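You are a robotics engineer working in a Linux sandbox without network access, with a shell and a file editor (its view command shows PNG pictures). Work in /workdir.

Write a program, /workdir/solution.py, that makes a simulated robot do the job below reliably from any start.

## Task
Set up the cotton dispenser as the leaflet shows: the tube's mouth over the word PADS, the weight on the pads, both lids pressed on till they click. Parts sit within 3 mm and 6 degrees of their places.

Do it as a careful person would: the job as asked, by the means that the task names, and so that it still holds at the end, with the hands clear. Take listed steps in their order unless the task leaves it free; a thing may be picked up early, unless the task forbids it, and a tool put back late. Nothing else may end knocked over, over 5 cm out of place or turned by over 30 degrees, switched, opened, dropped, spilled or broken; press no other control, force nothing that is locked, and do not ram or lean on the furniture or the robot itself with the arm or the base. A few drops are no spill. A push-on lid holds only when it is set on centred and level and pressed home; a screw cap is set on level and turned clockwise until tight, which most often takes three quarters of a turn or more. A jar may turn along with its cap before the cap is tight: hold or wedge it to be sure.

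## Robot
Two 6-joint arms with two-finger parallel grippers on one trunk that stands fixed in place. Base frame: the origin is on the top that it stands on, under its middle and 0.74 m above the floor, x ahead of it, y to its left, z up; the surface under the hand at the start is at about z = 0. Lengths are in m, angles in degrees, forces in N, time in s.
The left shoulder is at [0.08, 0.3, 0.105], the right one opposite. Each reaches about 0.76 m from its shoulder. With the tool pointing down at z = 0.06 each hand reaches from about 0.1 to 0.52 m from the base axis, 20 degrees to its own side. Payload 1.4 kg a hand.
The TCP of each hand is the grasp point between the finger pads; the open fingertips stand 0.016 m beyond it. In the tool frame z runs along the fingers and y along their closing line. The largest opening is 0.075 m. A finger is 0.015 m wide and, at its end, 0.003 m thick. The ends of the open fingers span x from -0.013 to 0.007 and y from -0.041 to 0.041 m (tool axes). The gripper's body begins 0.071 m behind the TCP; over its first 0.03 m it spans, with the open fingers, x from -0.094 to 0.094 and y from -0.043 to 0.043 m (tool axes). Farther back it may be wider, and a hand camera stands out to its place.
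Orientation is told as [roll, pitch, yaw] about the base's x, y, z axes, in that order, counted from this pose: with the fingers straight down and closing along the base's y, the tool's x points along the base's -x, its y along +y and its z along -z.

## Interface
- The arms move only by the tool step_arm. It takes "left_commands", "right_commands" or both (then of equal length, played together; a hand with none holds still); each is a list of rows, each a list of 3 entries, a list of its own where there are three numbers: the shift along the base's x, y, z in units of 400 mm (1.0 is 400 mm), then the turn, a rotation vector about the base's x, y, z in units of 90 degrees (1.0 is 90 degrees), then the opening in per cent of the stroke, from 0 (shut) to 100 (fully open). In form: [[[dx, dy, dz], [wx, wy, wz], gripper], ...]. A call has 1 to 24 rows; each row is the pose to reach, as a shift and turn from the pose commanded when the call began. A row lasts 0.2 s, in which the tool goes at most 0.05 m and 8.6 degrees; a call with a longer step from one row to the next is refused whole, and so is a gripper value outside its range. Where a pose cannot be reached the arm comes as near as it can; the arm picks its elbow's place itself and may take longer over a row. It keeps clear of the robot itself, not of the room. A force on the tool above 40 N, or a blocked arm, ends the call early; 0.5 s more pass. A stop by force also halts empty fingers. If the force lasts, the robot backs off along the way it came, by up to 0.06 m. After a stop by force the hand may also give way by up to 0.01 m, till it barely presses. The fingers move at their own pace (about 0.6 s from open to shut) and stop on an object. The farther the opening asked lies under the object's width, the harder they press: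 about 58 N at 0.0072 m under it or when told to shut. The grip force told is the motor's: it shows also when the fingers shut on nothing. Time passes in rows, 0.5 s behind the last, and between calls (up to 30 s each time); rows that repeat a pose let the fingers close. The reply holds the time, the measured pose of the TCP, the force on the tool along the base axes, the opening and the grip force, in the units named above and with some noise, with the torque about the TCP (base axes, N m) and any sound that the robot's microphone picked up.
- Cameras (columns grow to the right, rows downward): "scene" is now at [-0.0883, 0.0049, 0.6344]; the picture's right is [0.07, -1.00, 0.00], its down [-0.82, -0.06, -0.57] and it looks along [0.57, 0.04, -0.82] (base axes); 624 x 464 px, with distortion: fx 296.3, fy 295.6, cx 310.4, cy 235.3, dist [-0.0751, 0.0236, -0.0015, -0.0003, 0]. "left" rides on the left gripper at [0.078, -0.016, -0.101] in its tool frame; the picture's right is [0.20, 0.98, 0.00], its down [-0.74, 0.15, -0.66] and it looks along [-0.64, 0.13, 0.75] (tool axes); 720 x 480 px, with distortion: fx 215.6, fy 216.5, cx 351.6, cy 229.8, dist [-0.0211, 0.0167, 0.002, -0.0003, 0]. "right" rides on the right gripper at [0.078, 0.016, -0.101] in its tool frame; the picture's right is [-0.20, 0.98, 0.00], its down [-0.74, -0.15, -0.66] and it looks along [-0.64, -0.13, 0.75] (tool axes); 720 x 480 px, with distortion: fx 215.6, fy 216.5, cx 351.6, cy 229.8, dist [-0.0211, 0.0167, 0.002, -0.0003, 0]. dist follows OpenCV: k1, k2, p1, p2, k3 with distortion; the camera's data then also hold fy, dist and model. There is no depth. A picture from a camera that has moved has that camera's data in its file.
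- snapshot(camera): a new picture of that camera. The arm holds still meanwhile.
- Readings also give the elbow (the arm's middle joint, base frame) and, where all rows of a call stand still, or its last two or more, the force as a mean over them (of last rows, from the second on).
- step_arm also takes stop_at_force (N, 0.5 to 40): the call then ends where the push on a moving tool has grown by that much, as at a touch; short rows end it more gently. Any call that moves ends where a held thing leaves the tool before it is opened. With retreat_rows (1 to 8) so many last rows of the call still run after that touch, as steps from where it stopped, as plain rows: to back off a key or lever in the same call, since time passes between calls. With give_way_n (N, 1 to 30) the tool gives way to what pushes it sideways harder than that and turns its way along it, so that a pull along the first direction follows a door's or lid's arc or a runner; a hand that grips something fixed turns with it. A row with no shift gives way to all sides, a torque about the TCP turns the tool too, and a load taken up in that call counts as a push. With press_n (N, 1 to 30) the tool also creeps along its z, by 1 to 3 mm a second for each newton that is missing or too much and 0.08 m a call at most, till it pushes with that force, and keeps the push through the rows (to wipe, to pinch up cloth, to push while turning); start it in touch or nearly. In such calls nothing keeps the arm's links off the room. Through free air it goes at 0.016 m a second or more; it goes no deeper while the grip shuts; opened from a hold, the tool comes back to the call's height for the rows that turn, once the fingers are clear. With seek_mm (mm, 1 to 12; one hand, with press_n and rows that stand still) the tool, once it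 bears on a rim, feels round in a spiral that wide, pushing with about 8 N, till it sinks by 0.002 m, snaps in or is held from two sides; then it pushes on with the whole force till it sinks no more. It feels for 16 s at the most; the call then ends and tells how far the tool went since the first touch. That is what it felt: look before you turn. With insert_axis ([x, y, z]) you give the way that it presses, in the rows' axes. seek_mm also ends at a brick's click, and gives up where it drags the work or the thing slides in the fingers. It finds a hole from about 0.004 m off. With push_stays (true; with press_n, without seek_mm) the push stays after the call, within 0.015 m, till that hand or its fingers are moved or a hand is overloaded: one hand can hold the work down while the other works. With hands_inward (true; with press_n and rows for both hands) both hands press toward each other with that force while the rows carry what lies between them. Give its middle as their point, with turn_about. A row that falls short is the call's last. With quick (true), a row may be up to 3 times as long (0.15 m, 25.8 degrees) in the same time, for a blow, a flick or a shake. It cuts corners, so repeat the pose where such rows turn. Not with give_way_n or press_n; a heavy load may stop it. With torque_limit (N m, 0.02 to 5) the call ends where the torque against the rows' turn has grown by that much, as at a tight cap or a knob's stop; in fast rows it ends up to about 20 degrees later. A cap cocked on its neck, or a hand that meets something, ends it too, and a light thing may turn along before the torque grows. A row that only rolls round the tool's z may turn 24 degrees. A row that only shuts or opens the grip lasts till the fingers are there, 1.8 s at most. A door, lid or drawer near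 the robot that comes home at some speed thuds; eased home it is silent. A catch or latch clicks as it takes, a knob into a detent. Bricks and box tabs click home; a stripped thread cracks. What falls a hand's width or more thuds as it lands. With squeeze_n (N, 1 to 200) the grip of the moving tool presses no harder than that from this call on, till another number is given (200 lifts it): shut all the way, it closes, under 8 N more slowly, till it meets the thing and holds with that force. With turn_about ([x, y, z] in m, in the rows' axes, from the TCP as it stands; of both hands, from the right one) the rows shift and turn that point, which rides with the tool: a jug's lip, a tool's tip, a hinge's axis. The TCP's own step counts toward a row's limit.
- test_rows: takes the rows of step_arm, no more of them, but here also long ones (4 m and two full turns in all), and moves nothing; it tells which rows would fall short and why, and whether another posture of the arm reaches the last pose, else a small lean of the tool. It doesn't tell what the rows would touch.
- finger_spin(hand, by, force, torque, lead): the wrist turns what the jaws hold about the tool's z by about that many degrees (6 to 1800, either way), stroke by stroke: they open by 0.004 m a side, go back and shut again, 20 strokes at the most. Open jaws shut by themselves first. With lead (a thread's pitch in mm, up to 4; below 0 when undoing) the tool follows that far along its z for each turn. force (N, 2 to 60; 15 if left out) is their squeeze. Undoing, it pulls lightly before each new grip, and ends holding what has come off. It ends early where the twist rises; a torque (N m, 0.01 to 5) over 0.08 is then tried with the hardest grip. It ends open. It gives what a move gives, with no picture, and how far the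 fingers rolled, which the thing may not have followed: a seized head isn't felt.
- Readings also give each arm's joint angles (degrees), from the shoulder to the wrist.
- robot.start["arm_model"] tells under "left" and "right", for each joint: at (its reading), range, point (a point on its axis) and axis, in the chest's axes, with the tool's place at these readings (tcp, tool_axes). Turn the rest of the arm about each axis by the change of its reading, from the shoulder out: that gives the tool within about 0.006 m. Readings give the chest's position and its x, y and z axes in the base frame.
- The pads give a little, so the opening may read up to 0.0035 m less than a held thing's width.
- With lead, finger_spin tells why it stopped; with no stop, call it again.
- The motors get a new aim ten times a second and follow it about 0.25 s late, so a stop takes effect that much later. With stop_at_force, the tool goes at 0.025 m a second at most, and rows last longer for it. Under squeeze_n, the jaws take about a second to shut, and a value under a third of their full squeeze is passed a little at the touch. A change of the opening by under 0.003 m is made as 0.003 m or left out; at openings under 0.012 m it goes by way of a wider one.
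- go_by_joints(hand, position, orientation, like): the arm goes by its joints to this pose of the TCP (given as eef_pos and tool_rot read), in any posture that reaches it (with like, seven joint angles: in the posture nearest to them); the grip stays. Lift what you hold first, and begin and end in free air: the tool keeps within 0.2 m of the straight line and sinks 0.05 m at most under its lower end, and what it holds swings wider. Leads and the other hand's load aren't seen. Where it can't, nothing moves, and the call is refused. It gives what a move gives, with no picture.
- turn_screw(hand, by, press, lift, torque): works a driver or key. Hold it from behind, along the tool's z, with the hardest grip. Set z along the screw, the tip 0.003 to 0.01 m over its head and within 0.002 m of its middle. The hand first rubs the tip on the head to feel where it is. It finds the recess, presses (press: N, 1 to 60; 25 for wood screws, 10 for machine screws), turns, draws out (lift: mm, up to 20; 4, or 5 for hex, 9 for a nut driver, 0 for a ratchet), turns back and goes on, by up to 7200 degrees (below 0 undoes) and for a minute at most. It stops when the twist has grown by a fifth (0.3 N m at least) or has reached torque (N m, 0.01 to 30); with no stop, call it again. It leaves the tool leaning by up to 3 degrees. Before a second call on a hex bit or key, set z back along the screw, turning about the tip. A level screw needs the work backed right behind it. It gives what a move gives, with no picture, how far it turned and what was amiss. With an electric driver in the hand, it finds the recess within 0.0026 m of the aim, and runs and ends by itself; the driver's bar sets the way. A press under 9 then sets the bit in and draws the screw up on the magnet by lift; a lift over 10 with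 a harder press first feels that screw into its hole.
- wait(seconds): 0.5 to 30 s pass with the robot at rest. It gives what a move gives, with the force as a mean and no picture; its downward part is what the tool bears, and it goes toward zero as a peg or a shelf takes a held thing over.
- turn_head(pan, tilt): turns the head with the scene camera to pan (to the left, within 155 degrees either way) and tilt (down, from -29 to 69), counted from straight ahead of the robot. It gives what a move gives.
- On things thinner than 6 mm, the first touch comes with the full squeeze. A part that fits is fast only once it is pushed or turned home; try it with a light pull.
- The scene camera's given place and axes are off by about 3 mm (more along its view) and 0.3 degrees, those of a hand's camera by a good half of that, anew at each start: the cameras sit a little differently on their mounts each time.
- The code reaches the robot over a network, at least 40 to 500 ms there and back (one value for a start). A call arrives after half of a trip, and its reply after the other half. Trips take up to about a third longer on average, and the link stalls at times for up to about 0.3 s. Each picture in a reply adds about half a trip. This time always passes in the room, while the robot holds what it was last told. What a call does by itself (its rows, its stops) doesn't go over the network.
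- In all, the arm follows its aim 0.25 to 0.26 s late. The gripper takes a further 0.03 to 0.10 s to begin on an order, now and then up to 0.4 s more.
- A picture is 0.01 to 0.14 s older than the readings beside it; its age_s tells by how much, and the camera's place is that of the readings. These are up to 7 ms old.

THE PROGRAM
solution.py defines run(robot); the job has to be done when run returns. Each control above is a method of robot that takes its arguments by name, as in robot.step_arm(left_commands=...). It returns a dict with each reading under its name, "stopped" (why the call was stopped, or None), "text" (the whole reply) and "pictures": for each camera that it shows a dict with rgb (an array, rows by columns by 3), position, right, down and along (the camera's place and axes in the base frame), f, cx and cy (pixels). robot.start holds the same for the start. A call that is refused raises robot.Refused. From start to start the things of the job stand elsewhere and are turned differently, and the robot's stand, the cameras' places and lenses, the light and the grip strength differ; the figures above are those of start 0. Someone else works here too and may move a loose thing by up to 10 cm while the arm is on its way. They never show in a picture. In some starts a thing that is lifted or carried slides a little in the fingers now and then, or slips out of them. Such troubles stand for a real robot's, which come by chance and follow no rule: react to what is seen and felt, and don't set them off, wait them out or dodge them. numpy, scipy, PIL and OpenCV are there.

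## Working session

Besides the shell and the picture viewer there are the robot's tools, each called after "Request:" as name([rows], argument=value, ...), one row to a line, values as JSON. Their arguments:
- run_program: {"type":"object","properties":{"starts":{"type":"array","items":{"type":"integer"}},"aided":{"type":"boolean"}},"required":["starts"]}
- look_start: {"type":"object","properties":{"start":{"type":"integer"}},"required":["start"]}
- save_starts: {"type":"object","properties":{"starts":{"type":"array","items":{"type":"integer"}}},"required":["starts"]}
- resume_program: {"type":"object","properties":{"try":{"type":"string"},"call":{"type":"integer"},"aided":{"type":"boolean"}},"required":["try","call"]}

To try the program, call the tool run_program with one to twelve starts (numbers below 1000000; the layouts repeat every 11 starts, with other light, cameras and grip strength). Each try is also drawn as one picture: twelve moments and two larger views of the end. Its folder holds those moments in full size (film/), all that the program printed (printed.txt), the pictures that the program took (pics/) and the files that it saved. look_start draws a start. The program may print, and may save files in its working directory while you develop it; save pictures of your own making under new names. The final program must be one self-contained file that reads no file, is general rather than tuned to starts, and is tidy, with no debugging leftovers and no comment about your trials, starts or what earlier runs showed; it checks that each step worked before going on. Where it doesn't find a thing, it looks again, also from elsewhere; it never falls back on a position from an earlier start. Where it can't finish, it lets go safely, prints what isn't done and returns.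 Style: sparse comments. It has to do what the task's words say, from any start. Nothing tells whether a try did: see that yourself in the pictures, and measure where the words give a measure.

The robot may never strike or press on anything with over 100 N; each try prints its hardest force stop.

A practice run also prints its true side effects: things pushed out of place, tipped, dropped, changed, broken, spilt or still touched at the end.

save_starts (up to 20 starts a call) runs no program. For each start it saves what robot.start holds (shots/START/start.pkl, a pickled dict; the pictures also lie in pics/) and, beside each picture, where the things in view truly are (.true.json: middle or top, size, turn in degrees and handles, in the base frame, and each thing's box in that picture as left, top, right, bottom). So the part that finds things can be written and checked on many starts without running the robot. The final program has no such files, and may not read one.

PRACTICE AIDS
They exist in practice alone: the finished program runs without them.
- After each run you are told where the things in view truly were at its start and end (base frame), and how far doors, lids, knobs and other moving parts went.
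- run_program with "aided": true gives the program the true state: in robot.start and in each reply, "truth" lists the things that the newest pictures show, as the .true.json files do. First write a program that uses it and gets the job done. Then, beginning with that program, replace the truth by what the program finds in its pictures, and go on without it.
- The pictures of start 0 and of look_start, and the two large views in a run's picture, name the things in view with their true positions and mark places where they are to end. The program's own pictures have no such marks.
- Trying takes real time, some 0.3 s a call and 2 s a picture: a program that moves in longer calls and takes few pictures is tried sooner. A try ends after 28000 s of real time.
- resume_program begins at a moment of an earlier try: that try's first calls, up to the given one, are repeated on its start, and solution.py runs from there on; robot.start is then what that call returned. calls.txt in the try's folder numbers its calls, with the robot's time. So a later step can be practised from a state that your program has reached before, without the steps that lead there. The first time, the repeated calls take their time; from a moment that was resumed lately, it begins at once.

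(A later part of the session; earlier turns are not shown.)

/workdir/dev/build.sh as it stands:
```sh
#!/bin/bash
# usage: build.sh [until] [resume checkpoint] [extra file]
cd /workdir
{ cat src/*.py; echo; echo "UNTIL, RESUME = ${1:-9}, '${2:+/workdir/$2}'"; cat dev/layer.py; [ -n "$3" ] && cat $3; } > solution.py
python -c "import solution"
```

```bash
cd /workdir && cat src/h_*.py src/i_*.py src/j_*.py
```

```text
# ---------------------------------------------------------------- looking

RESTING = sigmas(10, 0.25, 0.1, 12)
FALLEN = sigmas(10, 4, 7, 10)
BACK_OF_TABLE = np.array([[0.42, -0.75], [0.7, 0.45]])
MODEL_ERROR = np.diag(sigmas(0.12, 0.2, 0.1, 0.15) ** 2)


def stances(part):
    if part in LEAFLETS:
        return [upright(0, 0, 0, a * DEG) @ LEAFLET_STANCE for a in range(-108, -71, 3)]
    step = {BLOCK: 6, TUBE: 30, TONER: 30}.get(part, 11.25) * DEG
    return [upright(0, 0, 0, a) for a in np.arange(0, max(part.period - 0.01, 0.01), step)]


def fallen_stances(part):
    """How a dropped part may come to rest: on top of the block, on its side, or propped up."""
    leans = (20,) if part.height < 0.04 else (70, 90, 110) if part.period else (70, 90)
    turns = spin(2, np.arange(0, 360, 45 if part.height < 0.04 else 12) * DEG)
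    poses = [frame(R=turn @ spin(0, lean * DEG)) @ frame(-UP * part.height / 2) for turn in turns for lean in leans]
    return ([raised(T, -apply(T, part.hull)[:, 2].min()) for T in poses]
            + [raised(T, BLOCK.height) for T in stances(part)])


class Sight:
    """Takes pictures and feeds what they show to the filter."""

    def __init__(self, robot, world, arms):
        self.robot, self.world, self.arms = robot, world, arms

    def take(self, camera):
        return self.prepare(View(camera, self.robot.snapshot(camera=camera)['pictures'][camera]))

    def prepare(self, view):
        world = self.world
        if view.name == 'scene':
            world.told['scene'] = view.told
        else:
            self.arms[view.name].sync(view.told @ inv(world.told[view.name]))
        back = inv(world.pose(view.name))
        around = unit(np.array([d for d in product((-1, 0, 1), repeat=3) if any(d)]))
        for hand, arm in self.arms.items():
            if hand == view.name:
                for hull in gripper_hulls(arm.width):
                    view.cover(apply(back @ world.pose(arm.tool), hull))
            else:
                centres, radii = balls(hand, (arm.q + world.offset(hand))[None], arm.width)
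                for centre, radius in zip(centres[0], radii):
                    view.cover(apply(back @ world.stand(hand), centre + around * max(0.8 * radius, 0.012)))
        return view

    def find_fingers(self, view):
        """Calibrates a hand camera against the fingers in its picture."""
        arm = self.arms[view.name]
        M, H = self.world.relative(view.name, arm.tool)
        fit = view.fit(finger_shape(arm.width), M, H @ self.world.cov @ H.T + MODEL_ERROR, masked=False)
        if fit and fit.quality > 0.6:
            self.world.update(H, fit.info, fit.pull, MODEL_ERROR)

    def find_line(self, view, axis, span, mix, half):
        """Where a line on the table that stands out in the colour mix crosses an axis, or None."""
        far, along = np.arange(*span, 0.003), np.arange(-0.05, 0.55, 0.005)
        P = np.zeros((len(far), len(along), 3))
        P[..., axis], P[..., 1 - axis] = far[:, None], along
        P = apply(inv(self.world.pose(view.name)), P)
        uv = view.project(P)
        tone = np.where(view.shows(P, uv), np.log(view.sample(uv) + 1) @ mix, np.nan)
        ridge = tone[half:-half] - np.maximum(tone[:-2 * half], tone[2 * half:])
        ridge = np.nan_to_num(ridge.clip(-0.1, 0.15)).mean(1)
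        return far[half + ridge.argmax()] if ridge.max() > 0.015 else None

    def screens(self, view, part):
        back = inv(self.world.pose(view.name))
        return [(other.screen, back @ self.world.pose(other)) for other in self.world.parts()
                if other is not part and (other.shape.solids or other is not part.home)]

    def share(self, view, part, M):
        """How much of the part's outline nothing hides."""
        whole = view.outline(part.shape, M, framed=False)
        return len(view.outline(part.shape, M, self.screens(view, part))) / max(len(whole), 1)

    def observe(self, view, part, slack=None):
        """Whether the part shows where it is believed to be; None if the picture can't tell.

        slack is the covariance of a disturbance that it may or may not have met.
        """
        world, screens = self.world, self.screens(view, part)
        M, H = world.relative(view.name, part)
        share, fixed = self.share(view, part, M), part is BLOCK or isinstance(world.parent[part], Part)
        if share < (0.12 if fixed else 0.6 if view.name == 'scene' else 0.3):
            return None
        prior = H @ world.cov @ H.T + 4 * MODEL_ERROR
        fit = view.fit(part.shape, M, prior, screens)
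        if slack is not None and not (fixed and fit and fit.quality > 0.4):
            loose = view.fit(part.shape, M, prior + slack, screens)
            if loose and loose.quality > part.proof and (
                    not fit or loose.quality > fit.quality + 0.04 or fit.strain > 14):
                world.loosen(part, slack)
                fit = loose
        if not fit or fit.quality < 0.7 * part.proof or fit.strain > 40:
            return False
        if fit.quality < part.proof:
            return None
        world.update(H, fit.info, fit.pull, MODEL_ERROR * max(1.0, (np.linalg.norm(M[:3, 3]) / 0.2) ** 2))
        return True

    def borne(self, part, T):
        """Whether the part can rest like this: flat on its side, or else touching the block."""
        P = apply(inv(self.world.pose(BLOCK)) @ T, part.hull)
        return abs(T[2, 2]) < 0.1 or depth_into(BLOCK.body, P).min() < 0.015

    def candidates(self, view, part, poses, area):
        """Scores and poses of the part's fits to what other parts don't explain, best first."""
        world, camera, covered = self.world, self.world.pose(view.name), view.covered.copy()
        for other in world.parts():
            if other is not part and (other is not BLOCK or not any(T[2, 3] for T in poses)):
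                view.cover(apply(inv(camera) @ world.pose(other), other.hull), 1)
        shape, found = part.shape.on_table(), []
        for rank, T in enumerate(view.scan(shape, camera, poses, area)):
            fallen = part in STEPS and T[2, 3] > MM
            if fallen and not self.borne(part, T):
                continue
            A, M = adjoint(frame(UP * part.height / 2, T[:3, :3].T)), inv(camera) @ T
            prior = A * sigmas(4, 4, 6 if fallen else 0.7, 12 if part in STEPS else 3) ** 2 @ A.T
            fit = view.fit(shape, M, prior) if rank < 5 else view.refine(shape, M, prior, M)
            if fit and fit.count > 20:
                seen, whole = (view.outline(shape, fit.pose, framed=f)[:, 11].sum() + 1 for f in (True, False))
                score = (view.support(shape, fit.pose) + 2 * fit.quality * seen) / 3 / max(seen, 0.7 * whole)
                found.append((score - 0.003 * fit.strain, T))
        view.covered = covered
        return sorted(found, key=lambda f: -f[0])

    def face(self, view, part):
        """Tries a round part at all turns; True if its front fits better at another one."""
        if part not in (TUBE, TONER) or lean_of(self.world.pose(part)) > 10 * DEG:
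            return False
        M, _ = self.world.relative(view.name, part)
        turns = upright(0, 0, 0, np.arange(0, 360, 6) * DEG)
        support = [view.support(part.shape, M @ turn, 0.4) for turn in turns]
        if max(support) > max(support[-2:] + support[:3]) + 2:
            self.world.put(part, self.world.pose(part) @ turns[np.argmax(support)], np.zeros(6))
            self.world.loosen(part, self.world.jolt(part, RESTING))
            self.observe(view, part)
            return True
        return False

    def search(self, view, part, poses, area, shunned=()):
        """Looks for the part on the table, and enters it if it is found."""
        before = self.world.save()
        for score, T in self.candidates(view, part, poses, area):
            if score > max(part.proof - 0.05, 0.3) and all(np.hypot(*(T[:2, 3] - spot)) > 0.012 for spot in shunned):
                self.world.put(part, T, np.zeros(6))
                sigma = sigmas(10, 5, 2, 3) if part in LEAFLETS else FALLEN if T[2, 3] > MM else RESTING
                self.world.loosen(part, self.world.jolt(part, sigma, part.height / 2))
                if self.observe(view, part):
                    self.face(view, part)
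                    return True
                self.world.restore(before)
        return False


# ---------------------------------------------------------------- planning

PARKED = np.array([0, -38, -8, -50, 0, 0]) * DEG
YAWS = np.arange(0, 360, 7.5) * DEG
TILTS = np.r_[-60:-10:10, -10:66:5] * DEG
ATTITUDES = pointing(YAWS[None, :], TILTS[:, None])
CLUTTER = ((0.03, 0.035), (0.17, 0.125))  # what stands beyond the tape: how far from it, how high
REGRASP = 3.0
Transfer = namedtuple('Transfer', 'cost arm grasp turn spot')


def grasps(part):
    """Tool poses in the part's frame, by tilt and yaw, with the finger pads on its axis."""
    height = part.tip + (6 * np.cos(TILTS) + 5.5 * np.abs(np.sin(TILTS))) * MM
    return frame(UP * height[:, None, None] - ATTITUDES[..., 2] * 10 * MM, ATTITUDES)


def gape(part):
    return min(part.width + 24 * MM, STROKE)


def hover(part):
    """How far above its grasp the hand is clear of the part."""
    return part.height - part.tip + 0.025


def sunk(part):
    """Height of the part's foot in its home when the fingers let go; wide grips can't follow it in."""
    return max(part.seat[2, 3], part.entry - part.tip + (-15 if part is WEIGHT else 3) * MM)


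def depth_into(body, P):
    """Signed distance of points from a part's solids."""
    best = np.inf
    for hx, hy, z0, z1 in body:
        x, y, z = np.abs(P[..., 0]), np.abs(P[..., 1]), np.abs(P[..., 2] - (z0 + z1) / 2) - (z1 - z0) / 2
        d = np.array([x - hx, y - hy, z] if hy else [np.hypot(x, y) - hx, z])
        best = np.minimum(best, np.linalg.norm(d.clip(0), axis=0) + np.minimum(d.max(0), 0))
    return best


class Planner:
    """Chooses postures and ways that keep clear of everything known."""

    def __init__(self, world, arms):
        self.world, self.arms, self.wall, self.tape = world, arms, 0.7, -0.55
        self.whim, self.dice = 0.0, np.random.default_rng(0)  # so that a failed grasp isn't tried for ever

    def table(self, past_tape=0.005):
        return np.array([[0.06, self.tape - past_tape], [0.62, self.wall]])

    def clearance(self, hand, q, width, ignore=(), load=None):
        """Least distance for each posture; load holds the points of a carried part in the tool frame."""
        world = self.world
        P, radii = balls(hand, q + world.offset(hand), width)
        P = apply(world.stand(hand), P)
        if load is not None:
            P, radii = np.concatenate([apply(world.reach(hand, q), load), P], 1), np.r_[np.zeros(len(load)), radii]
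        gaps = [P[..., 2] + 0.01, self.wall - P[..., 1], np.hypot(P[..., 0], P[..., 1]) - 0.045]
        for part in world.parts():
            if part not in ignore and world.parent[part] != (hand, 'tool'):
                gaps.append(depth_into(part.body, apply(inv(world.pose(part)), P)))
        other = next(side for side in SIDES if side != hand)
        centres, sizes = balls(other, PARKED[None], STROKE)
        gaps += [np.linalg.norm(P - c, axis=-1) - r - 0.04 for c, r in zip(centres[0, :-2:3], sizes[:-2:3])]
        gaps.append(depth_into([(0.062, 0, -0.2, 0.07), (0.045, 0.12, -0.2, -0.03)], P - ROOTS[other]))
        gaps += [np.hypot((P[..., 1] - self.tape + far).clip(0), (P[..., 2] - high).clip(0)) + 0.01 for far, high in CLUTTER]
        return (np.min(gaps, 0) - radii).min(1)

    def cost(self, hand, poses, width, ignore=(), lifts=(0,)):
        """How awkward each tool pose is, with the ways straight up from it; inf if it won't do."""
        q = self.world.aim(hand, raised(poses.reshape(-1, 4, 4), np.array(lifts)[:, None]))
        slack = leeway(q).min(0)
        able = (slack > 2.5 * DEG) & (q[..., 2].min(0) > -60 * DEG)
        cost = np.full(len(slack), np.inf)
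        if able.any():
            gap = np.min([self.clearance(hand, level[able], width, ignore) for level in q], 0)
            room = np.min([elbow_room(hand, level[able], width) for level in q], 0)
            cost[able] = (((q[0, able, 4:] / [50 * DEG, 70 * DEG]) ** 2).sum(1)
                          + (q[0, able, 1].clip(0) / (55 * DEG)) ** 4
                          + ((q[:, able, 2].min(0) + 40 * DEG).clip(None, 0) / (10 * DEG)) ** 2
                          + ((10 * DEG - slack[able]).clip(0) / (3.5 * DEG)) ** 2
                          + np.where(room > 2 * MM, ((0.016 - room).clip(0) / 0.004) ** 2, np.inf)
                          + np.where(gap > 2 * MM, ((0.022 - gap).clip(0) / 0.005) ** 2, np.inf))
        return cost.reshape(poses.shape[:-2])

    def blindness(self, hand, poses, point, ignore):
        """A cost for each tool pose from which other parts stand in the camera's view of the point."""
        world = self.world
        eyes = (poses @ world.told[hand])[..., :3, 3]
        share = np.linspace(0.3, 0.7, 5).reshape(-1, *[1] * (eyes.ndim - 1))
        P = eyes + share[..., None] * (point - eyes)
        free = [(depth_into(part.body, apply(inv(world.pose(part)), P)) / share).min(0)
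                for part in world.parts() if part not in ignore]
        return ((0.06 - np.min(free, 0, initial=1)).clip(0) / 0.02) ** 2

    def transfer(self, part, start, spot=None):
        """The best way to take the part, in one grasp, from start to a spot on the table or else home."""
        G, clear = grasps(part), hover(part)
        goal, rise, ignore = spot, clear, [part]
        if spot is None:
            goal = self.world.pose(part.home) @ upright(*part.seat[:2, 3], sunk(part))
            rise = max(clear, part.entry - sunk(part) + 0.015)
            ignore += [part.home] * (part.home is not BLOCK)
        step = max(1, round(part.period / YAWS[1]))
        bias = ((TILTS - 15 * DEG) / (12 * DEG if part is WEIGHT else 20 * DEG)) ** 2
        options = []
        for hand, arm in self.arms.items():
            take = self.cost(hand, start @ G, gape(part), [part], (0, clear / 2, clear))
            give = self.cost(hand, goal @ G, part.width + 8 * MM, ignore, (0, clear / 2, rise))
            take[np.abs((start @ G)[..., 2, 1]) > 0.5 - 0.4 * np.sin(lean_of(start))] = np.inf
            take += self.blindness(hand, start @ G, apply(start, UP * part.height / 2), [part, BLOCK])
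            if spot is None:
                entry = raised(goal, part.entry - sunk(part))
                give += self.blindness(hand, entry @ G, entry[:3, 3], [part, part.home, BLOCK, PADS, WEIGHT, BUDS])
            if part is TONER:
                take += (((G @ self.world.told[hand])[..., 1, 3] - 0.02).clip(0) / 0.025) ** 2
            take += self.whim * self.dice.random(len(TILTS))[:, None] + self.whim * self.dice.random()
            for t, k in product(range(len(TILTS)), range(step if part.period != 90 * DEG else 1)):
                i, j = (k + step * cost[t, k::step].argmin() for cost in (take, give))
                options.append(Transfer(bias[t] + take[t, i] + give[t, j], arm, G[t, i], YAWS[j] - YAWS[i], spot))
        return min(options, key=lambda option: option.cost)

    def free_spots(self, part):
        world = self.world
        P = np.array(list(product(np.arange(0.2, 0.46, 0.04), np.arange(self.tape + 0.06, self.wall - 0.1, 0.04), [0.01])))
        room = np.min([depth_into(other.body, apply(inv(world.pose(other)), P))
                       for other in world.parts() if other is not part], 0)
        return P[room > part.radius + 0.04, :2]

    def next_move(self, part):
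        """The transfer home, or one to a spot from which that is handier."""
        start = self.world.pose(part)
        best = self.transfer(part, start)
        if lean_of(start) > 45 * DEG:
            best = best._replace(cost=np.inf)
        least = best.cost - REGRASP
        for xy, yaw in product(self.free_spots(part), np.arange(0, max(part.period, 0.02) - 0.01, max(part.period / 4, 0.8))):
            spot, detour = upright(*xy, 0, yaw), 3 * np.linalg.norm(xy - start[:2, 3])
            if detour + 0.3 < least:
                first = self.transfer(part, start, spot)
                total = detour + first.cost + (self.transfer(part, spot).cost if first.cost < least else 0)
                if total < least:
                    best, least = first, total
        if np.isinf(best.cost):
            raise Trouble(f'no arm can bring the {part.name} to its place')
        return best

    def rest_for(self, arm, part):
        """A spot on the table where the arm can put down the part as it holds it."""
        spots = np.array([upright(*xy, 0, yaw) for xy in self.free_spots(part) for yaw in YAWS[::3]])
        far = np.linalg.norm(spots[:, :2, 3] - self.world.pose(part)[:2, 3], axis=1)
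        hold = self.world.value[part]
        return self.best([arm.hand], spots @ inv(hold), gape(part), [part], (0, 0.03), lambda hand: 5 * far)[1] @ hold

    def best(self, hands, poses, width, ignore=(), lifts=(0,), bias=lambda hand: 0):
        """The handiest arm and pose among the tool poses."""
        costs = np.array([(self.cost(hand, poses, width, ignore, lifts) + bias(hand)).ravel() for hand in hands])
        h, i = np.unravel_index(costs.argmin(), costs.shape)
        if np.isinf(costs[h, i]):
            raise Trouble('no arm reaches the place')
        return self.arms[list(hands)[h]], poses.reshape(-1, 4, 4)[i]

    def viewpoint(self, hands, point, height=0.175):
        """An arm and a pose at the given height from which its camera sees a point on the table."""
        poses = frame(point - ATTITUDES[..., 2] * (height / np.cos(TILTS))[:, None, None], ATTITUDES)
        return self.best(hands, poses, STROKE, bias=lambda hand: ((TILTS[:, None] - 10 * DEG) / (20 * DEG)) ** 2)

    def line(self, arm, T):
        """Postures along the straight way to a tool pose."""
        start = self.world.pose(arm.tool)
        way = untwist(inv(start) @ T)
        path = self.world.aim(arm.hand, np.array([start @ twist(way * t) for t in np.linspace(0.125, 1, 8)]))
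        if leeway(path).min() < min(0.0, leeway(arm.q) - DEG):
            raise Trouble(f'the {arm.hand} arm has no straight way to its goal')
        return path

    def via(self, hand, q, height, band=(0, 1)):
        """A posture like q with the tool at the given height, drawn into a band round the shoulder."""
        T = forward(hand, q)
        out = (T[:3, 3] - ROOTS[hand]) * [1, 1, 0]
        point = ROOTS[hand] * [1, 1, 0] + unit(out) * np.clip(np.linalg.norm(out), *band) + UP * height
        leans = spin(2, q[0]) @ spin(1, -np.arange(0, 60, 2) * DEG) @ spin(2, -q[0])
        postures = inverse(hand, frame(point, leans @ T[:3, :3]))
        able = leeway(postures) > 4 * DEG
        return postures[able.argmax()] if able.any() else q

    def route(self, arm, goal):
        """Postures along a way to the goal posture."""
        world, hand = self.world, arm.hand
        if leeway(goal) < 0:
            raise Trouble(f'the goal is beyond the reach of the {hand} arm')
        load = arm.load() and apply(world.value[arm.load()], arm.load().hull)
        heights = forward(hand, np.array([arm.q, goal]))[:, 2, 3]
        ways = [[arm.q, goal]]
        for rise, band in product((0.02, 0.05, 0.08, 0.12, 0.16, 0.21), ((0, 1), (0.22, 0.4), (0.25, 0.3))):
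            stops = [self.via(hand, q, max(z, heights.min() + rise), band) for q, z in zip(ways[0], heights)]
            ways.append([arm.q, *stops, goal])
        rated = []
        for stops in ways:
            path = np.vstack([np.linspace(a, b, int(np.abs(b - a).max() / (2.5 * DEG)) + 2)[1:]
                              for a, b in zip(stops, stops[1:])])
            T = world.reach(hand, path)
            low = apply(T, TIP[None] if load is None else load)[..., 2].min(1)
            gap = np.minimum(self.clearance(hand, path, arm.width, load=load), elbow_room(hand, path, arm.width) + 0.002)
            length = np.linalg.norm(np.diff(T[:, :3, 3], axis=0), axis=1).sum()
            if gap.min() > min(0.006, gap[0] - 0.002, gap[-1] - 0.002):
                risk = 300 * ((0.035 - gap).clip(0) ** 2).sum() + 50 * ((0.05 - low).clip(0) ** 2).sum()
                rated.append((length + risk, path))
        for _, path in sorted(rated, key=lambda way: way[0])[:8]:
            if arm.can_reach(path[::-(len(path) // 8 + 1)][::-1]):
                return path
        raise Trouble(f'the {hand} arm finds no free way')


# ---------------------------------------------------------------- moving the hands

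class Hands:
    """Moves a tool, or the part in it, to poses of the filter's world. One arm is out at a time."""

    SCATTER = np.array([0.09, 0, 0.3, 0.2, 0.08, 0.15]) * DEG

    def __init__(self, world, arms, planner):
        self.world, self.arms, self.planner = world, arms, planner

    def park(self, but=None):
        for arm in self.arms.values():
            if arm is not but and np.abs(arm.q - PARKED).max() > 5 * DEG:
                arm.follow(self.planner.route(arm, PARKED), 0.04)

    def travel(self, arm, T):
        self.park(but=arm)
        arm.follow(self.planner.route(arm, self.world.aim(arm.hand, T)), 0.025 if arm.load() else 0.035)

    def slide(self, arm, T, free=True):
        arm.follow(self.planner.line(arm, T), 0.012 if free else 0.006, free)

    def rise(self, arm, height):
        z = arm.pose[2, 3]
        arm.follow([self.planner.via(arm.hand, arm.q, z + height * t) for t in (0.25, 0.5, 0.75, 1)], 0.012)

    def miss(self, arm, key, goal):
        """How far the tool or the held part is from the goal, and how each joint would move it."""
        T = self.world.pose(key)
        J = jacobian(arm.hand, arm.q + self.world.offset(arm.hand), (inv(self.world.pose(arm.tool)) @ T)[:3, 3])
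        return np.r_[(goal - T)[:3, 3], rotvec(goal[:3, :3] @ T[:3, :3].T)], J

    def trim(self, arm, key, goal, tolerance, lenience=1.3):
        """Sets the other joints so that the shoulder alone leads to the goal. True if they were set."""
        for stroke in range(8):
            error, J = self.miss(arm, key, goal)
            weigh = (np.eye(6) - np.outer(J[:, 1] / J[2, 1], np.eye(6)[2])) / tolerance[:, None]
            error, J = weigh @ error, weigh @ J
            worst = max(np.hypot(*error[:2]), np.hypot(*error[3:5]), abs(error[5]))
            if worst < (0.8 + 0.1 * stroke if stroke else lenience):
                break
            options = []
            for joints in (list(c) for n in range(1, 6) for c in combinations((0, 2, 3, 4, 5), n)):
                turn, A = np.zeros(6), J[:, joints]
                turn[joints] = np.linalg.solve(A.T @ A + np.eye(len(joints)) / (3 * DEG) ** 2, A.T @ error)
                left = np.r_[error - J @ turn, turn / (3 * DEG)]
                options.append((left @ left + 0.3 * np.linalg.norm(A * self.SCATTER[joints]), turn))
            turn = min(options, key=lambda option: option[0])[1]
            arm.stroke(arm.q + turn, (turn != 0) * np.where(arm.heading, arm.heading, 1))
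        return stroke == 0

    def lower(self, arm, key, goal, slack):
        """Turns the shoulder till the goal's height is near or something bears; gives the rest."""
        for extra in (0.1 * DEG, 0.35 * DEG, 0.6 * DEG):
            error, J = self.miss(arm, key, goal)
            if -error[2] > slack:
                arm.bow(error[2] / J[2, 1] + extra)
        return -self.miss(arm, key, goal)[0][2]
```

```bash
cd /workdir && cat src/k_*.py src/l_*.py; cat dev/layer.py
```

```text
# ---------------------------------------------------------------- keeping track of the parts

NUDGED = sigmas(4, 0.1, 0.05, 4)
SLIPPED = np.array([1.2 * MM, 0.2 * MM, 1.2 * MM, 0.4 * DEG, 3 * DEG, 0.4 * DEG])
SEARCH_ORDER = (BLOCK, TONER, BUDS, ROUND_LID, SQUARE_LID, PADS, TUBE, JAR, WEIGHT)


class Scout:
    """Finds the parts, and finds them again when they have moved."""

    def __init__(self, robot, world, sight, planner, hands):
        self.robot, self.world, self.sight, self.planner, self.hands = robot, world, sight, planner, hands
        self.shunned = {part: [] for part in SEARCH_ORDER}  # places where a find did not bear a closer look
        self.dropped = {}
        self.sure = set()  # seen again from close by
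        self.plain = set()  # not too faint for the scene camera

    def slack(self, part):
        """Covariance of what may have happened to the part unnoticed."""
        world = self.world
        if world.parent[part] is None:
            return world.jolt(part, NUDGED)
        if world.parent[part] is part.home:
            return world.jolt(part, sigmas(1.5, min(12, (part.entry - part.seat[2, 3]) / MM / 2), 3, 3))
        A = adjoint(inv(world.value[part]) @ frame(TIP / 2))
        return A * SLIPPED ** 2 @ A.T + world.jolt(part, sigmas(0, 0.3 * (part.height - part.tip) / MM, 0, 2))

    def sees(self, view, part):
        seen = self.sight.observe(view, part, self.slack(part))
        close = np.linalg.norm(self.world.middle(part) - self.world.pose(view.name)[:3, 3]) < 0.34
        telling = close or (view.name == 'scene' and part in self.plain)
        if seen and view.name == 'scene':
            self.plain.add(part)
        elif seen and close:
            self.sure.add(part)
        return seen if seen or telling else None

    def doubt(self, part):
        self.sure.discard(part)
        self.plain.discard(part)

    def search(self, view, part, area):
        self.doubt(part)
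        poses = stances(part) + (fallen_stances(part) if part in self.dropped else [])
        return self.sight.search(view, part, poses, area, self.shunned[part] * (view.name == 'scene'))

    def track(self, view, part):
        """Like sees, for a loose part; if it is gone, it is looked for round about."""
        seen = self.sees(view, part)
        if seen is False:
            self.search(view, part, np.clip(self.world.middle(part)[:2] + [[-0.12], [0.12]], *self.planner.table(0.05)))
        return seen

    def loose_parts(self):
        return [part for part in SEARCH_ORDER if part in self.world.value and self.world.parent[part] is None]

    def review(self, camera):
        view = self.sight.take(camera)
        for part in self.loose_parts():
            self.track(view, part)
        return view

    def view_of(self, point, hands=SIDES):
        arm, T = self.planner.viewpoint(hands, np.r_[point[:2], 0])
        arm.grip(STROKE)
        self.hands.travel(arm, T)
        return self.review(arm.hand)

    def look(self, arm, part):
        """Updates the block, the part and its home from the hand's camera; whether the part shows."""
        world, view = self.world, self.sight.take(arm.hand)
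        if self.sees(view, BLOCK) is False and self.track(self.sight.take('scene'), BLOCK) is False:
            raise Trouble('the block has moved')
        if world.parent[part] is not None:
            if part.home is not BLOCK:
                self.sight.observe(view, part.home)
            return self.sees(view, part)
        seen = self.track(view, part)
        if seen is False:
            raise Trouble(f'the {part.name} is not where it was')
        if seen and self.sight.face(view, part):
            raise Trouble(f'the {part.name} faces another way')
        return seen

    def confirm(self, part):
        """Takes a close look at a part in doubt, and forgets it unless it is there."""
        for _ in range(2):
            if part in self.loose_parts() and part not in self.sure:
                with suppress(Trouble):
                    view = self.view_of(self.world.middle(part))
                    if part in self.sure:
                        self.sight.face(view, part)
        if part in self.loose_parts() and part not in self.sure:
            self.shunned[part] = self.shunned[part][-3:] + [self.world.pose(part)[:2, 3]]
            self.world.forget(part)
        return part in self.world.value

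    def views(self, part):
        """Pictures of the table from ever more places, beginning where the part is likeliest."""
        group = STEPS[:4] if part in STEPS[:4] else STEPS[4:]
        hints = [self.world.middle(other) for other in group if other in self.world.value] or [(0.3, 0, 0)]
        near = self.dropped.get(part, np.mean(hints, 0))[:2]
        self.hands.park()
        yield self.review('scene')
        points = product((0.2, 0.42), np.linspace(self.planner.tape + 0.1, self.planner.wall - 0.15, 3))
        for point in [near] + sorted(points, key=lambda point: np.linalg.norm(point - near)):
            with suppress(Trouble):
                yield self.view_of(point)
        self.hands.park()
        for pan in (30, -30, 0):
            self.robot.turn_head(pan=pan, tilt=58)
            yield self.sight.take('scene')

    def find(self, part):
        area = self.planner.table(0.1 if part in self.dropped or self.planner.whim else 0.005)
        if not self.confirm(part) and not any(self.search(view, part, area) and self.confirm(part)
                                              for view in self.views(part)):
            raise Trouble(f'the {part.name} is nowhere to be seen')

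    def survey(self):
        """Maps the table, calibrates each arm on the block, and makes sure of every part."""
        sight, planner, view = self.sight, self.planner, self.sight.take('scene')
        planner.wall = sight.find_line(view, 1, (0.39, 0.9), -MIXES[BRIGHT], 10) or planner.wall
        planner.tape = sight.find_line(view, 1, (-0.6, 0), MIXES[BAMBOO], 6) or planner.tape
        for part in (*LEAFLETS, *SEARCH_ORDER):
            if part not in self.world.value:
                sight.search(view, part, stances(part), BACK_OF_TABLE if part in LEAFLETS else planner.table())
        self.find(BLOCK)
        for hand in SIDES:
            self.view_of(self.world.middle(BLOCK), [hand])
        for part in STEPS[::-1]:
            self.find(part)


# ---------------------------------------------------------------- the job

class Job:
    def __init__(self, robot):
        self.robot, self.world = robot, World()
        self.arms = {hand: Arm(robot, hand, self.world) for hand in SIDES}
        self.sight = Sight(robot, self.world, self.arms)
        self.planner = Planner(self.world, self.arms)
        self.hands = Hands(self.world, self.arms, self.planner)
        self.scout = Scout(robot, self.world, self.sight, self.planner, self.hands)
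        self.clicked = []

    def begin(self):
        for hand, arm in self.arms.items():
            self.sight.find_fingers(View(hand, self.robot.start['pictures'][hand]))
            lift = [self.planner.via(hand, arm.q, arm.pose[2, 3] + dz) for dz in (0.02, 0.04, 0.06, 0.08)]
            arm.follow(lift + [PARKED])
        self.persist(self.scout.survey)

    def pick(self, part, plan):
        world, hands, arm = self.world, self.hands, plan.arm

        def grasp(lift=0.0):
            return raised(world.pose(part) @ plan.grasp, lift)

        arm.grip(gape(part))
        hands.travel(arm, grasp(hover(part)))
        seen = self.scout.look(arm, part)
        hands.slide(arm, grasp(6 * MM))
        if not self.scout.look(arm, part) and not seen:
            self.scout.doubt(part)
            raise Trouble(f'the {part.name} does not show between the fingers')
        hands.trim(arm, arm.tool, grasp(), sigmas(0.9 if part.width < 0.03 else 1.4, 1, 3, 2.5))
        hands.lower(arm, arm.tool, grasp(), 2 * MM)
        arm.grip(0, part.squeeze)
        if not arm.grips(part):
            self.scout.doubt(part)
            raise Trouble(f'the fingers did not close on the {part.name}')
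        world.attach(part, arm.tool)
        world.loosen(part, world.jolt(part, sigmas(1, 0.3, 0.7, 2), part.tip))
        hands.rise(arm, hover(part))

    def set_down(self, arm, part, spot):
        world, hands = self.world, self.hands
        hands.travel(arm, raised(spot, 0.025) @ inv(world.value[part]))
        self.scout.look(arm, part)
        hands.slide(arm, raised(spot, 4 * MM) @ inv(world.value[part]))
        hands.lower(arm, part, spot, MM)
        arm.grip(gape(part))
        world.attach(part, None)
        world.loosen(part, world.jolt(part, sigmas(1.5, 3, 3, 2)))
        world.assume(None, part, upright(*world.pose(part)[:2, 3], 0, yaw_of(world.pose(part))), RESTING)
        hands.rise(arm, hover(part))

    def enter(self, arm, part, turn):
        """Aims the held part at its home's opening and lowers it in; False if it catches on the rim."""
        world, hands = self.world, self.hands

        def goal(height):
            return world.pose(part.home) @ upright(*part.seat[:2, 3], height, turn)

        def tool(height):
            return goal(height) @ inv(world.value[part])

        tolerance = sigmas(0.5 * part.play / MM, 1, 1.6, 0.9 if part.period == 90 * DEG else 1.8 if part.period else 8)
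        hands.travel(arm, tool(part.entry + 0.015))
        for k in range(5):
            if self.scout.look(arm, part) is False:
                raise Trouble(f'the {part.name} does not show in the fingers')
            if not 2 * MM < self.level(part) - part.entry < 8 * MM:
                hands.slide(arm, tool(part.entry + 5.5 * MM))
                hands.trim(arm, part, goal(part.entry), tolerance)
            elif hands.trim(arm, part, goal(part.entry), tolerance, 1.1 + 0.2 * k):
                break
        if hands.lower(arm, part, goal(part.entry - 4.5 * MM), 2 * MM) > 2.5 * MM:
            return False
        for height in sorted({max(sunk(part), part.entry - 0.015), sunk(part)}, reverse=True):
            if self.level(part) > height + 6 * MM:
                hands.slide(arm, tool(height), free=False)
            if hands.lower(arm, part, goal(height), 1.8 * MM) > 5 * MM:
                return False
        self.scout.look(arm, part)
        if self.level(part) > sunk(part) + 3.5 * MM:
            return False
        for k in range(4 if part is BUDS else 0):  # no wall guides the sheaf: it lands where it is let go
            if hands.trim(arm, part, goal(self.level(part)), sigmas(0.6, 1, 1.2, 30), 1 + 0.2 * k):
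                break
            self.scout.look(arm, part)
        return True

    def insert(self, arm, part, turn):
        arm.heard = ''
        for _ in range(3):
            if self.enter(arm, part, turn):
                break
            self.hands.rise(arm, 0.012 + max(part.entry - self.level(part), 0))
        else:
            raise Trouble(f'the {part.name} does not go into the {part.home.name}')
        arm.grip(part.width + 8 * MM)
        self.settle(part)
        self.hands.rise(arm, max(part.height, part.entry - sunk(part)) - part.tip + 0.02)
        self.scout.look(arm, part)
        if arm.heard_click():
            self.clicked.append(part)

    def settle(self, part):
        """Takes it that a part let go in its home has dropped onto its seat."""
        self.world.attach(part, part.home)
        seat = part.seat @ upright(0, 0, 0, yaw_of(self.world.value[part]))
        self.world.put(part, seat, sigmas(0.6 * part.play / MM, 1.5, 0.5, 2), part.home)

    def level(self, part):
        """Height of the part's foot in its home; infinite unless it is over the opening."""
        place = self.world.relative(part.home, part)[0][:3, 3]
        return place[2] if np.hypot(*(place - part.seat[:3, 3])[:2]) < 0.025 else np.inf

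    def seated(self, part):
        if part not in self.world.value or self.world.parent[part] is not part.home:
            return False
        T = inv(part.seat) @ self.world.value[part]
        return T[2, 3] < 4 * MM and lean_of(T) < 5 * DEG and abs(wrap(yaw_of(T), part.period or DEG)) < 4.5 * DEG

    def install(self, part):
        scout = self.scout
        for _ in range(4):
            if self.seated(part):
                return
            scout.review('scene')
            for other in scout.loose_parts():
                scout.confirm(other)
            scout.find(BLOCK)
            scout.find(part)
            plan = self.planner.next_move(part)
            self.pick(part, plan)
            if plan.spot is None:
                self.insert(plan.arm, part, plan.turn)
            else:
                self.set_down(plan.arm, part, plan.spot @ upright(0, 0, 0, plan.turn))
        raise Trouble(f'the {part.name} does not sit right')

    def press(self, lid):
        """Bears down on the knob with the shut fingertips, ever harder, till the lid clicks."""
        world, hands = self.world, self.hands

        def knob():
            return apply(world.pose(lid), UP * lid.height)

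        def lever(hand):
            _, joints, axes = skeleton(hand, world.aim(hand, poses))
            return (np.cross(axes, knob() - joints)[..., 3:, 2] ** 2).sum(-1) / 0.01 ** 2

        corner = np.where(TILTS > 0, -5.5, 5)[:, None, None] * MM * ATTITUDES[..., 0] + ATTITUDES @ TIP
        poses = frame(knob() - corner, ATTITUDES)
        arm, T = self.planner.best(SIDES, poses, 0, [lid, lid.home], (0, 0.02), lever)
        T = frame(-knob()) @ T
        arm.grip(0)
        hands.travel(arm, frame(knob() + UP * 0.02) @ T)
        if not self.scout.look(arm, lid) or not self.seated(lid):
            raise Trouble(f'the {lid.name} does not lie level')
        hands.slide(arm, frame(knob() + UP * 5 * MM) @ T)
        hands.trim(arm, arm.tool, frame(knob()) @ T, sigmas(1, 1, 3, 5))
        hands.lower(arm, arm.tool, frame(knob()) @ T, 2 * MM)
        arm.heard = ''
        for push in (9, 14, 19, 24, 29):
            arm.bow(0.3 * DEG, push)
            if arm.heard_click():
                self.clicked.append(lid)
                return hands.rise(arm, 0.025)
        raise Trouble(f'the {lid.name} did not click')

    def step(self, part):
        self.install(part)
        if part in LIDS and part not in self.clicked:
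            self.press(part)

    def follow_drop(self, arm, part):
        """Looks whether a part that slipped out has landed in its home; if not, it must be searched for."""
        above = self.level(part) - part.entry
        self.scout.dropped[part] = self.world.middle(part)
        self.settle(part)
        landed = above < -2 * MM
        try:
            self.hands.rise(arm, 0.04)
            arm.grip(STROKE)
            landed = (above < 0.04 and self.scout.look(arm, part)) or landed
        finally:
            if not landed:
                self.world.forget(part)

    def recover(self):
        """Frees the hands and takes them out of the way."""
        for arm in self.arms.values():
            arm.rest()
            part = arm.load()
            if part and arm.grips(part):
                self.hands.rise(arm, 0.02 + max(part.entry - self.level(part), 0))
                self.set_down(arm, part, self.planner.rest_for(arm, part))
            elif part:
                self.follow_drop(arm, part)
            elif arm.pose[2, 3] < 0.22:
                if arm.opening == 0 and arm.width > 3 * MM:
                    arm.grip(arm.width + 0.012)
                self.hands.rise(arm, 0.05)
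        self.hands.park()

    def persist(self, action, *args, tries=12):
        for attempt in range(tries):
            try:
                self.planner.whim = 1.5 * max(attempt - 1, 0)
                if attempt:
                    self.recover()
                return action(*args)
            except Trouble as trouble:
                print(f'Setback: {trouble}.')
                reason = trouble
        raise reason

    def work(self):
        self.begin()
        for part in STEPS:
            self.persist(self.step, part)

    def undone(self):
        return [part.name for part in STEPS if not self.seated(part) or (part in LIDS and part not in self.clicked)]


def run(robot):
    job = Job(robot)
    with suppress(Trouble):
        job.work()
    with suppress(Trouble):
        job.persist(job.recover, tries=3)
    if job.undone():
        print('Not done:', ', '.join(job.undone()) + '.')




# ================================================================ dev layer
import pickle, time, io, traceback
np.set_printoptions(precision=2, suppress=True, linewidth=190)
ALLP = LEAFLETS + [BLOCK] + list(STEPS)
TN = {'dispenser block': BLOCK, 'pad tube': TUBE, 'cotton pad stack': PADS, 'steel weight': WEIGHT, 'round bamboo lid': ROUND_LID, 'square bud jar': JAR, 'cotton bud sheaf': BUDS, 'square bamboo lid': SQUARE_LID, 'toner bottle': TONER}
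class D: bad = 0; out = None; n = 0; t = 0; truth = {}; t0 = time.time(); recs = []; job = None; last = None; pic = None
def L(*a):
    if D.out: print(f'[{D.n} {D.t:.0f}]', *a, file=D.out, flush=True)
class Pk(pickle.Pickler):
    def persistent_id(s, o):
        if isinstance(o, Part): return ALLP.index(o)
        if isinstance(o, Spy): return -1
class Up(pickle.Unpickler):
    robot = None
    def persistent_load(s, i): return s.robot if i < 0 else ALLP[i]
def dumps(o):
    f = io.BytesIO(); Pk(f).dump(o); return f.getvalue()
def loads(b, robot=None):
    u = Up(io.BytesIO(b)); u.robot = robot; return u.load()
def plain(o): return {k: v for k, v in vars(o).items() if k not in ('robot', 'world', 'arms', 'sight', 'planner', 'view', 'hands', 'scout')}
def pieces(job): return dict(job=job, world=job.world, planner=job.planner, sight=job.sight, scout=job.scout, **job.arms)
def state(job): return dumps({k: plain(o) for k, o in pieces(job).items()})
def restore(b, robot):
    job = Job.__new__(Job); job.robot = robot; job.world = World(); job.arms = {}
    for h in SIDES:
        a = job.arms[h] = Arm.__new__(Arm); a.robot, a.world = robot, job.world
    job.sight = Sight(robot, job.world, job.arms); job.planner = Planner(job.world, job.arms)
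    job.hands = Hands(job.world, job.arms, job.planner); job.scout = Scout(robot, job.world, job.sight, job.planner, job.hands); job.clicked = []
    S = loads(b, robot)
    for k, o in pieces(job).items(): vars(o).update(S.get(k, {}))
    return job
class Spy:
    def __init__(s, r): s.r = r; s.start = r.start; s.Refused = r.Refused; s.note(r.start)
    def note(s, rep):
        D.t = rep.get('time_s', D.t)
        tr = rep.get('truth') or []
        for t in (tr['things'] if isinstance(tr, dict) and 'things' in tr else tr):
            if isinstance(t, dict) and t.get('name') in TN:
                p = TN[t['name']]; o = D.truth.get(p); D.truth[p] = dict(t, n=D.n)
                if o and D.job and not isinstance(D.job.world.parent.get(p), (tuple, Part)) and np.linalg.norm(np.subtract(o['centre'], t['centre'])) > .006:
                    L('!! moved', p.name, o['centre'], t['centre'], 'tilt', t.get('tilt'), 'yaw', o['yaw'], t['yaw'])
    def __getattr__(s, name):
        def call(**kw):
            D.n += 1
            rep = getattr(s.r, name)(**kw); s.note(rep)
            if name == 'snapshot':
                D.pic = D.n
                p = dict(rep['pictures'][kw['camera']]); p['rgb'] = cv2.imencode('.png', np.asarray(p['rgb'], np.uint8))[1]
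                D.recs.append(dict(n=D.n, kind='pic', cam=kw['camera'], pic=p, state=state(D.job), truth=dumps(D.truth)))
            elif name != 'test_rows':
                D.last = rep
                D.recs.append(dict(n=D.n, kind=name, kw=kw, rep={k: v for k, v in rep.items() if k not in ('pictures', 'truth')}))
                odd = [l for l in rep['text'].split('\n') if not l.startswith(('time_s', 'left_', 'right_', 'chest', 'head', 'left joints', 'right joints', 'stops so far')) and l.strip()]
                if rep['stopped'] or odd: L('!!', name, odd)
                for h, a in D.job.arms.items() if D.job else ():
                    if a.load() and abs(rep[h + '_width'] - a.width) > .25 * MM and a.opening == 0: L('!! width', a.width, rep[h + '_width'], rep[h + '_grip_force'])
            elif 'fall short' in rep['text']: L('  short:', rep['text'][:170].replace('\n', ' '))
            return rep
        return call
def hook(cls, name):
    def deco(f):
        if hasattr(cls, name):
            orig = getattr(cls, name)
            setattr(cls, name, lambda s, *a, **k: f(lambda: orig(s, *a, **k), s, *a, **k))
    return deco
def mmdeg(v): return np.r_[v[:3] / MM, v[3:] / DEG]
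def vs_truth(w, part):
    t = D.truth.get(part)
    if not t or part not in w.value: return ''
    T = w.pose(part); c = apply(T, UP * part.height / 2)
    return 'err%s %s %.1f' % ('' if t['n'] == D.pic else '(old)', ((c - t['centre']) / MM).round(1), wrap(yaw_of(T) - t.get('yaw', 0) * DEG, part.period or 1e-6) / DEG)
FITS = []
@hook(View, 'fit')
def _(go, s, *a, **k):
    f = go(); FITS.append(f); return f
@hook(Sight, 'observe')
def _(go, s, view, part, *a, **k):
    FITS.clear(); M = s.world.relative(view.name, part)[0]; R = s.world.pose(part)[:3, :3]
    r = go(); d = untwist(inv(M) @ s.world.relative(view.name, part)[0])
    L('    obs', view.name, part.name, r, ' '.join('q%.2f s%.0f n%d' % (f.quality, f.strain, f.count) if f else '-' for f in FITS), 'd', mmdeg(np.r_[R @ d[:3], R @ d[3:]]).round(1), vs_truth(s.world, part))
    D.recs.append(dict(n=D.pic, kind='obs', part=ALLP.index(part), res=r, before=M, after=s.world.relative(view.name, part)[0], fits=[f and tuple(f) for f in FITS]))
    return r
@hook(Sight, 'search')
def _(go, s, view, part, *a, **k):
    t = time.time(); r = go(); L('  search', view.name, part.name, r, '%.1fs' % (time.time() - t), vs_truth(s.world, part)); return r
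@hook(Sight, 'candidates')
def _(go, s, *a, **k):
    r = go(); L('    cands', [(round(float(c[0]), 2), *(c[1][:2, 3] * 1000).round().astype(int).tolist()) for c in r[:4]]); return r
@hook(Sight, 'find_fingers')
def _(go, s, view):
    FITS.clear(); go(); L('fingers', view.name, [f and round(f.quality, 2) for f in FITS], mmdeg(untwist(s.world.value[view.name])))
@hook(Arm, 'follow')
def _(go, s, path, *a, **k):
    go(); L('   follow', s.hand, 'to', (s.q / DEG).round(), 'miss', (s.q - path[-1]) / DEG, 'mm', ((s.pose - forward(s.hand, np.array(path[-1])))[:3, 3] / MM).round(1), 'F', s.force)
@hook(Arm, 'stroke')
def _(go, s, goal, way):
    q = s.q; go(); L('   stroke', way.astype(int), 'by', (goal - q) / DEG, 'miss', (s.q - goal) / DEG)
@hook(Arm, 'bow')
def _(go, s, angle, push=0):
    q = s.q; go(); L('   bow %.2f push %.0f' % (angle / DEG, push), 'moved', (s.q - q) / DEG, 'F', s.force)
@hook(Arm, 'grip')
def _(go, s, *a, **k):
    go(); L('   grip', a, 'width %.1f' % (s.width / MM), D.last[s.hand + '_grip_force'])
@hook(Hands, 'trim')
def _(go, s, arm, key, goal, *a, **k):
    def e():
        e, J = s.miss(arm, key, goal); r = e - J[:, 1] * e[2] / J[2, 1]; r[2] = e[2]; return mmdeg(r)
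    e0 = e(); r = go(); L('  trim', e0, '->', e()); return r
@hook(Hands, 'lower')
def _(go, s, arm, key, goal, *a, **k):
    r = go(); L('  lower rest', mmdeg(-s.miss(arm, key, goal)[0])); return r
for nm in ('pick', 'insert', 'press', 'step', 'recover', 'set_down'):
    @hook(Job, nm)
    def _(go, s, *a, nm=nm, **k):
        part = next((x for x in a if isinstance(x, Part)), None)
        if nm == 'recover':
            D.bad += 1; open(f'ck_{D.n}.pkl', 'wb').write(state(s))
            if D.bad > 7: raise KeyboardInterrupt
        L('==', nm, part and part.name, 'real %.0fs' % (time.time() - D.t0))
        if nm == 'step':
            open(f'ck_{D.n}.pkl', 'wb').write(state(s))
            if STEPS.index(part) >= UNTIL: raise KeyboardInterrupt
        try: r = go()
        except Trouble as t: L('TROUBLE', nm, t); raise
        if nm in ('insert', 'press') and part in D.truth and BLOCK in D.truth:
            b = D.truth[BLOCK]; t = D.truth[part]
            L('== true in block', (spin(2, -b['yaw'] * DEG) @ (np.array(t['centre']) - b['centre']) / MM).round(1), 'yaw', round(wrap((t.get('yaw', 0) - b['yaw']) * DEG, part.period or 1e-6) / DEG, 1), 'est in home', mmdeg(untwist(s.world.value[part])) if part in s.world.value else None)
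        return r
_run, _init = run, Job.__init__
def run(robot):
    D.out = open('out.txt', 'w'); spy = Spy(robot)
    def init(s, r):
        if RESUME:
            vars(s).update(vars(restore(open(RESUME, 'rb').read(), spy))); Job.begin = lambda s: s.recover() if any(a.load() for a in s.arms.values()) else None; D.n = int(RESUME.split('_')[-1][:-4])
        else: _init(s, r)
        D.job = s
    Job.__init__ = init
    try: _run(spy)
    except KeyboardInterrupt: pass
    except Exception: L(traceback.format_exc()); print(traceback.format_exc()[-600:])
    finally:
        L('END real %.0fs' % (time.time() - D.t0)); pickle.dump(D.recs, open('log.pkl', 'wb'))
```

```bash
cd /workdir && dev/build.sh && cat dev/p1.py dev/rb.py && time python dev/p1.py
```

```text
exec(open('dev/base.py').read())
class R: pass
def layout(s):
    r=R();r.start=S=pickle.load(open(f'shots/{s}/start.pkl','rb'));T=shot_truth(s)
    if s+11<20:T={**shot_truth(s+11),**T}
    w=World();arms={h:Arm(r,h,w) for h in SIDES};sg=Sight(r,w,arms);pl=Planner(w,arms)
    v=sg.prepare(View('scene',S['pictures']['scene']))
    pl.wall=sg.find_line(v,1,(.39,.9),-MIXES[BRIGHT],10);tape=sg.find_line(v,1,(-.6,0),MIXES[BAMBOO],6)
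    for p in T: w.put(p,T[p] if p not in LEAFLETS else T[p]@frame((0,-.024,0))@LEAFLET_STANCE,sigmas(1,1,1,1))
    for a in arms.values(): a.q=np.array([0,-40,15,-60,0,0])*DEG;a.can_reach=lambda q:True
    return w,arms,pl,T,tape
if __name__=='__main__':
  for s in range(11):
    w,arms,pl,T,tape=layout(s);out=[];t0=time.time()
    for p in STEPS:
        goal=w.pose(p.home)@p.seat
        if p in T:
            o=pl.next_move(p);h=o.arm.hand
            q=w.aim(h,np.array([T[p]@o.grasp,goal@upright(0,0,0,o.turn)@o.grasp]))
            out.append('%s %s%4.1f t%2d %3d r%3d'%(p.name[:3] if o.spot is None else p.name[:3].upper(),h[0],o.cost,round(np.arcsin(-o.grasp[2,0])/DEG),np.nan_to_num(q[0,5]/DEG),np.nan_to_num(elbow_room(h,q,gape(p))[0]/MM)))
        w.put(p,p.seat,sigmas(1,1,1,1),p.home)
    print(s,'%.2f %.2f'%(pl.wall,tape),'|'.join(out))
print(time.time()-t0)
exec(open('/workdir/dev/base.py').read())
UNTIL,RESUME=9,''
exec(open('/workdir/dev/layer.py').read())
def recs(run): return pickle.load(open(glob.glob(f'/workdir/runs/{run}*/log.pkl')[0],'rb'))
def view_of(r):
    p=dict(r['pic']);p['rgb']=cv2.imdecode(p['rgb'],1);return View(r['cam'],p)
def job_at(r):
    j=restore(r['state'],None)
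    for a in j.arms.values(): a.can_reach=lambda q:True
    return j
0 0.49 -0.31 tub l 0.7 t15  38 r135|pad l 0.1 t20  16 r 16|wei l 0.4 t15  25 r 19|ROU l 0.7 t 0  23 r 15|jar r 0.9 t30 -16 r211|bud r 1.1 t35   0 r136|squ l 1.1 t25 -15 r124|ton r 3.5 t30  60 r210
1 0.49 -0.30 tub l 0.1 t15  10 r116|pad l 0.1 t20   1 r170|wei l 0.3 t15  14 r 21|rou l 0.1 t20  15 r 17|jar r 1.0 t30 -14 r187|bud r 1.1 t35  -3 r 60|squ l 2.4 t30 -42 r190|ton r 2.9 t25  48 r185
2 0.49 -0.32 tub l 0.0 t15   5 r 56|pad l 0.2 t20 -26 r 43|wei l 0.5 t15  33 r 20|rou l 0.3 t15  34 r 23|jar r 3.6 t40   2 r130|bud r 1.5 t35  -1 r 55|squ l 2.3 t20 -31 r 95|ton r 1.5 t25  43 r178
3 0.60 -0.21 tub l 0.2 t15  21 r146|pad l 1.2 t25 -58 r214|wei l 0.7 t10  30 r 17|jar r 5.8 t45  77 r184|bud r 3.8 t45 -31 r 20|squ l 0.7 t15 -26 r137|ton r 2.2 t35  54 r217
4 0.49 -0.31 tub l 0.0 t15  -1 r117|pad l 0.2 t20 -20 r 90|wei l 0.4 t15  23 r 25|rou l 0.1 t15  16 r 27|jar r 6.7 t50  22 r134|bud r 2.0 t40  -2 r 15|squ l 1.3 t20 -14 r 73|ton r 2.0 t30  37 r168
5 0.50 -0.31 tub l 0.1 t15   9 r106|pad l 0.1 t20  -2 r 19|WEI l 2.2 t 0  25 r 14|jar r 1.2 t30 -27 r137|bud r 1.1 t35  -1 r 74|squ l 0.7 t15 -12 r 49|ton r 2.2 t25  68 r207
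6 0.48 -0.31 tub l 0.1 t15  16 r125|pad l 2.4 t35  69 r159|wei l 0.5 t15  34 r 17|rou l 0.2 t20  19 r 16|jar r 1.6 t30 -15 r152|bud r 1.1 t35   0 r126|squ l 1.1 t25   9 r122|ton r 2.8 t25  53 r189
7 0.64 -0.16 tub l 0.0 t15   8 r141|pad l 0.3 t25   0 r184|wei l 8.4 t10  29 r  4|rou l 0.1 t20   0 r 28|jar r 3.8 t45 -37 r151|bud l 3.4 t40   1 r 43|squ l 0.5 t15  -1 r 15|ton r 1.9 t40  21 r121
8 0.49 -0.31 tub l 0.3 t15 -23 r100|pad l 0.1 t20 -17 r 79|wei l 0.3 t15   9 r 16|ROU l 1.0 t 0  24 r 13|jar r 3.0 t35 -32 r240|bud r 1.4 t35   3 r 25|squ r 1.3 t30  13 r 75|ton r 1.5 t25  48 r185
9 0.50 -0.31 tub l 0.0 t15  -1 r135|pad l 0.3 t20 -31 r 54|wei l 0.3 t15  19 r 21|ROU l 1.3 t-5  24 r 14|jar r 3.4 t40  41 r194|bud r 2.4 t35 -39 r 16|squ l 1.4 t20 -35 r175|ton r 1.6 t25  53 r188
10 0.54 -0.27 tub l 0.0 t15 -11 r119|pad l 0.1 t20   0 r144|wei l 0.5 t15  31 r 22|rou l 0.0 t15   8 r 16|jar r 1.8 t25 -35 r162|BUD r 0.4 t 5 -23 r 15|squ r 1.0 t25 -15 r 20|ton r 1.7 t25  65 r169
15.276542901992798
real	3m38.214s
user	3m35.779s
sys	0m2.588s
```

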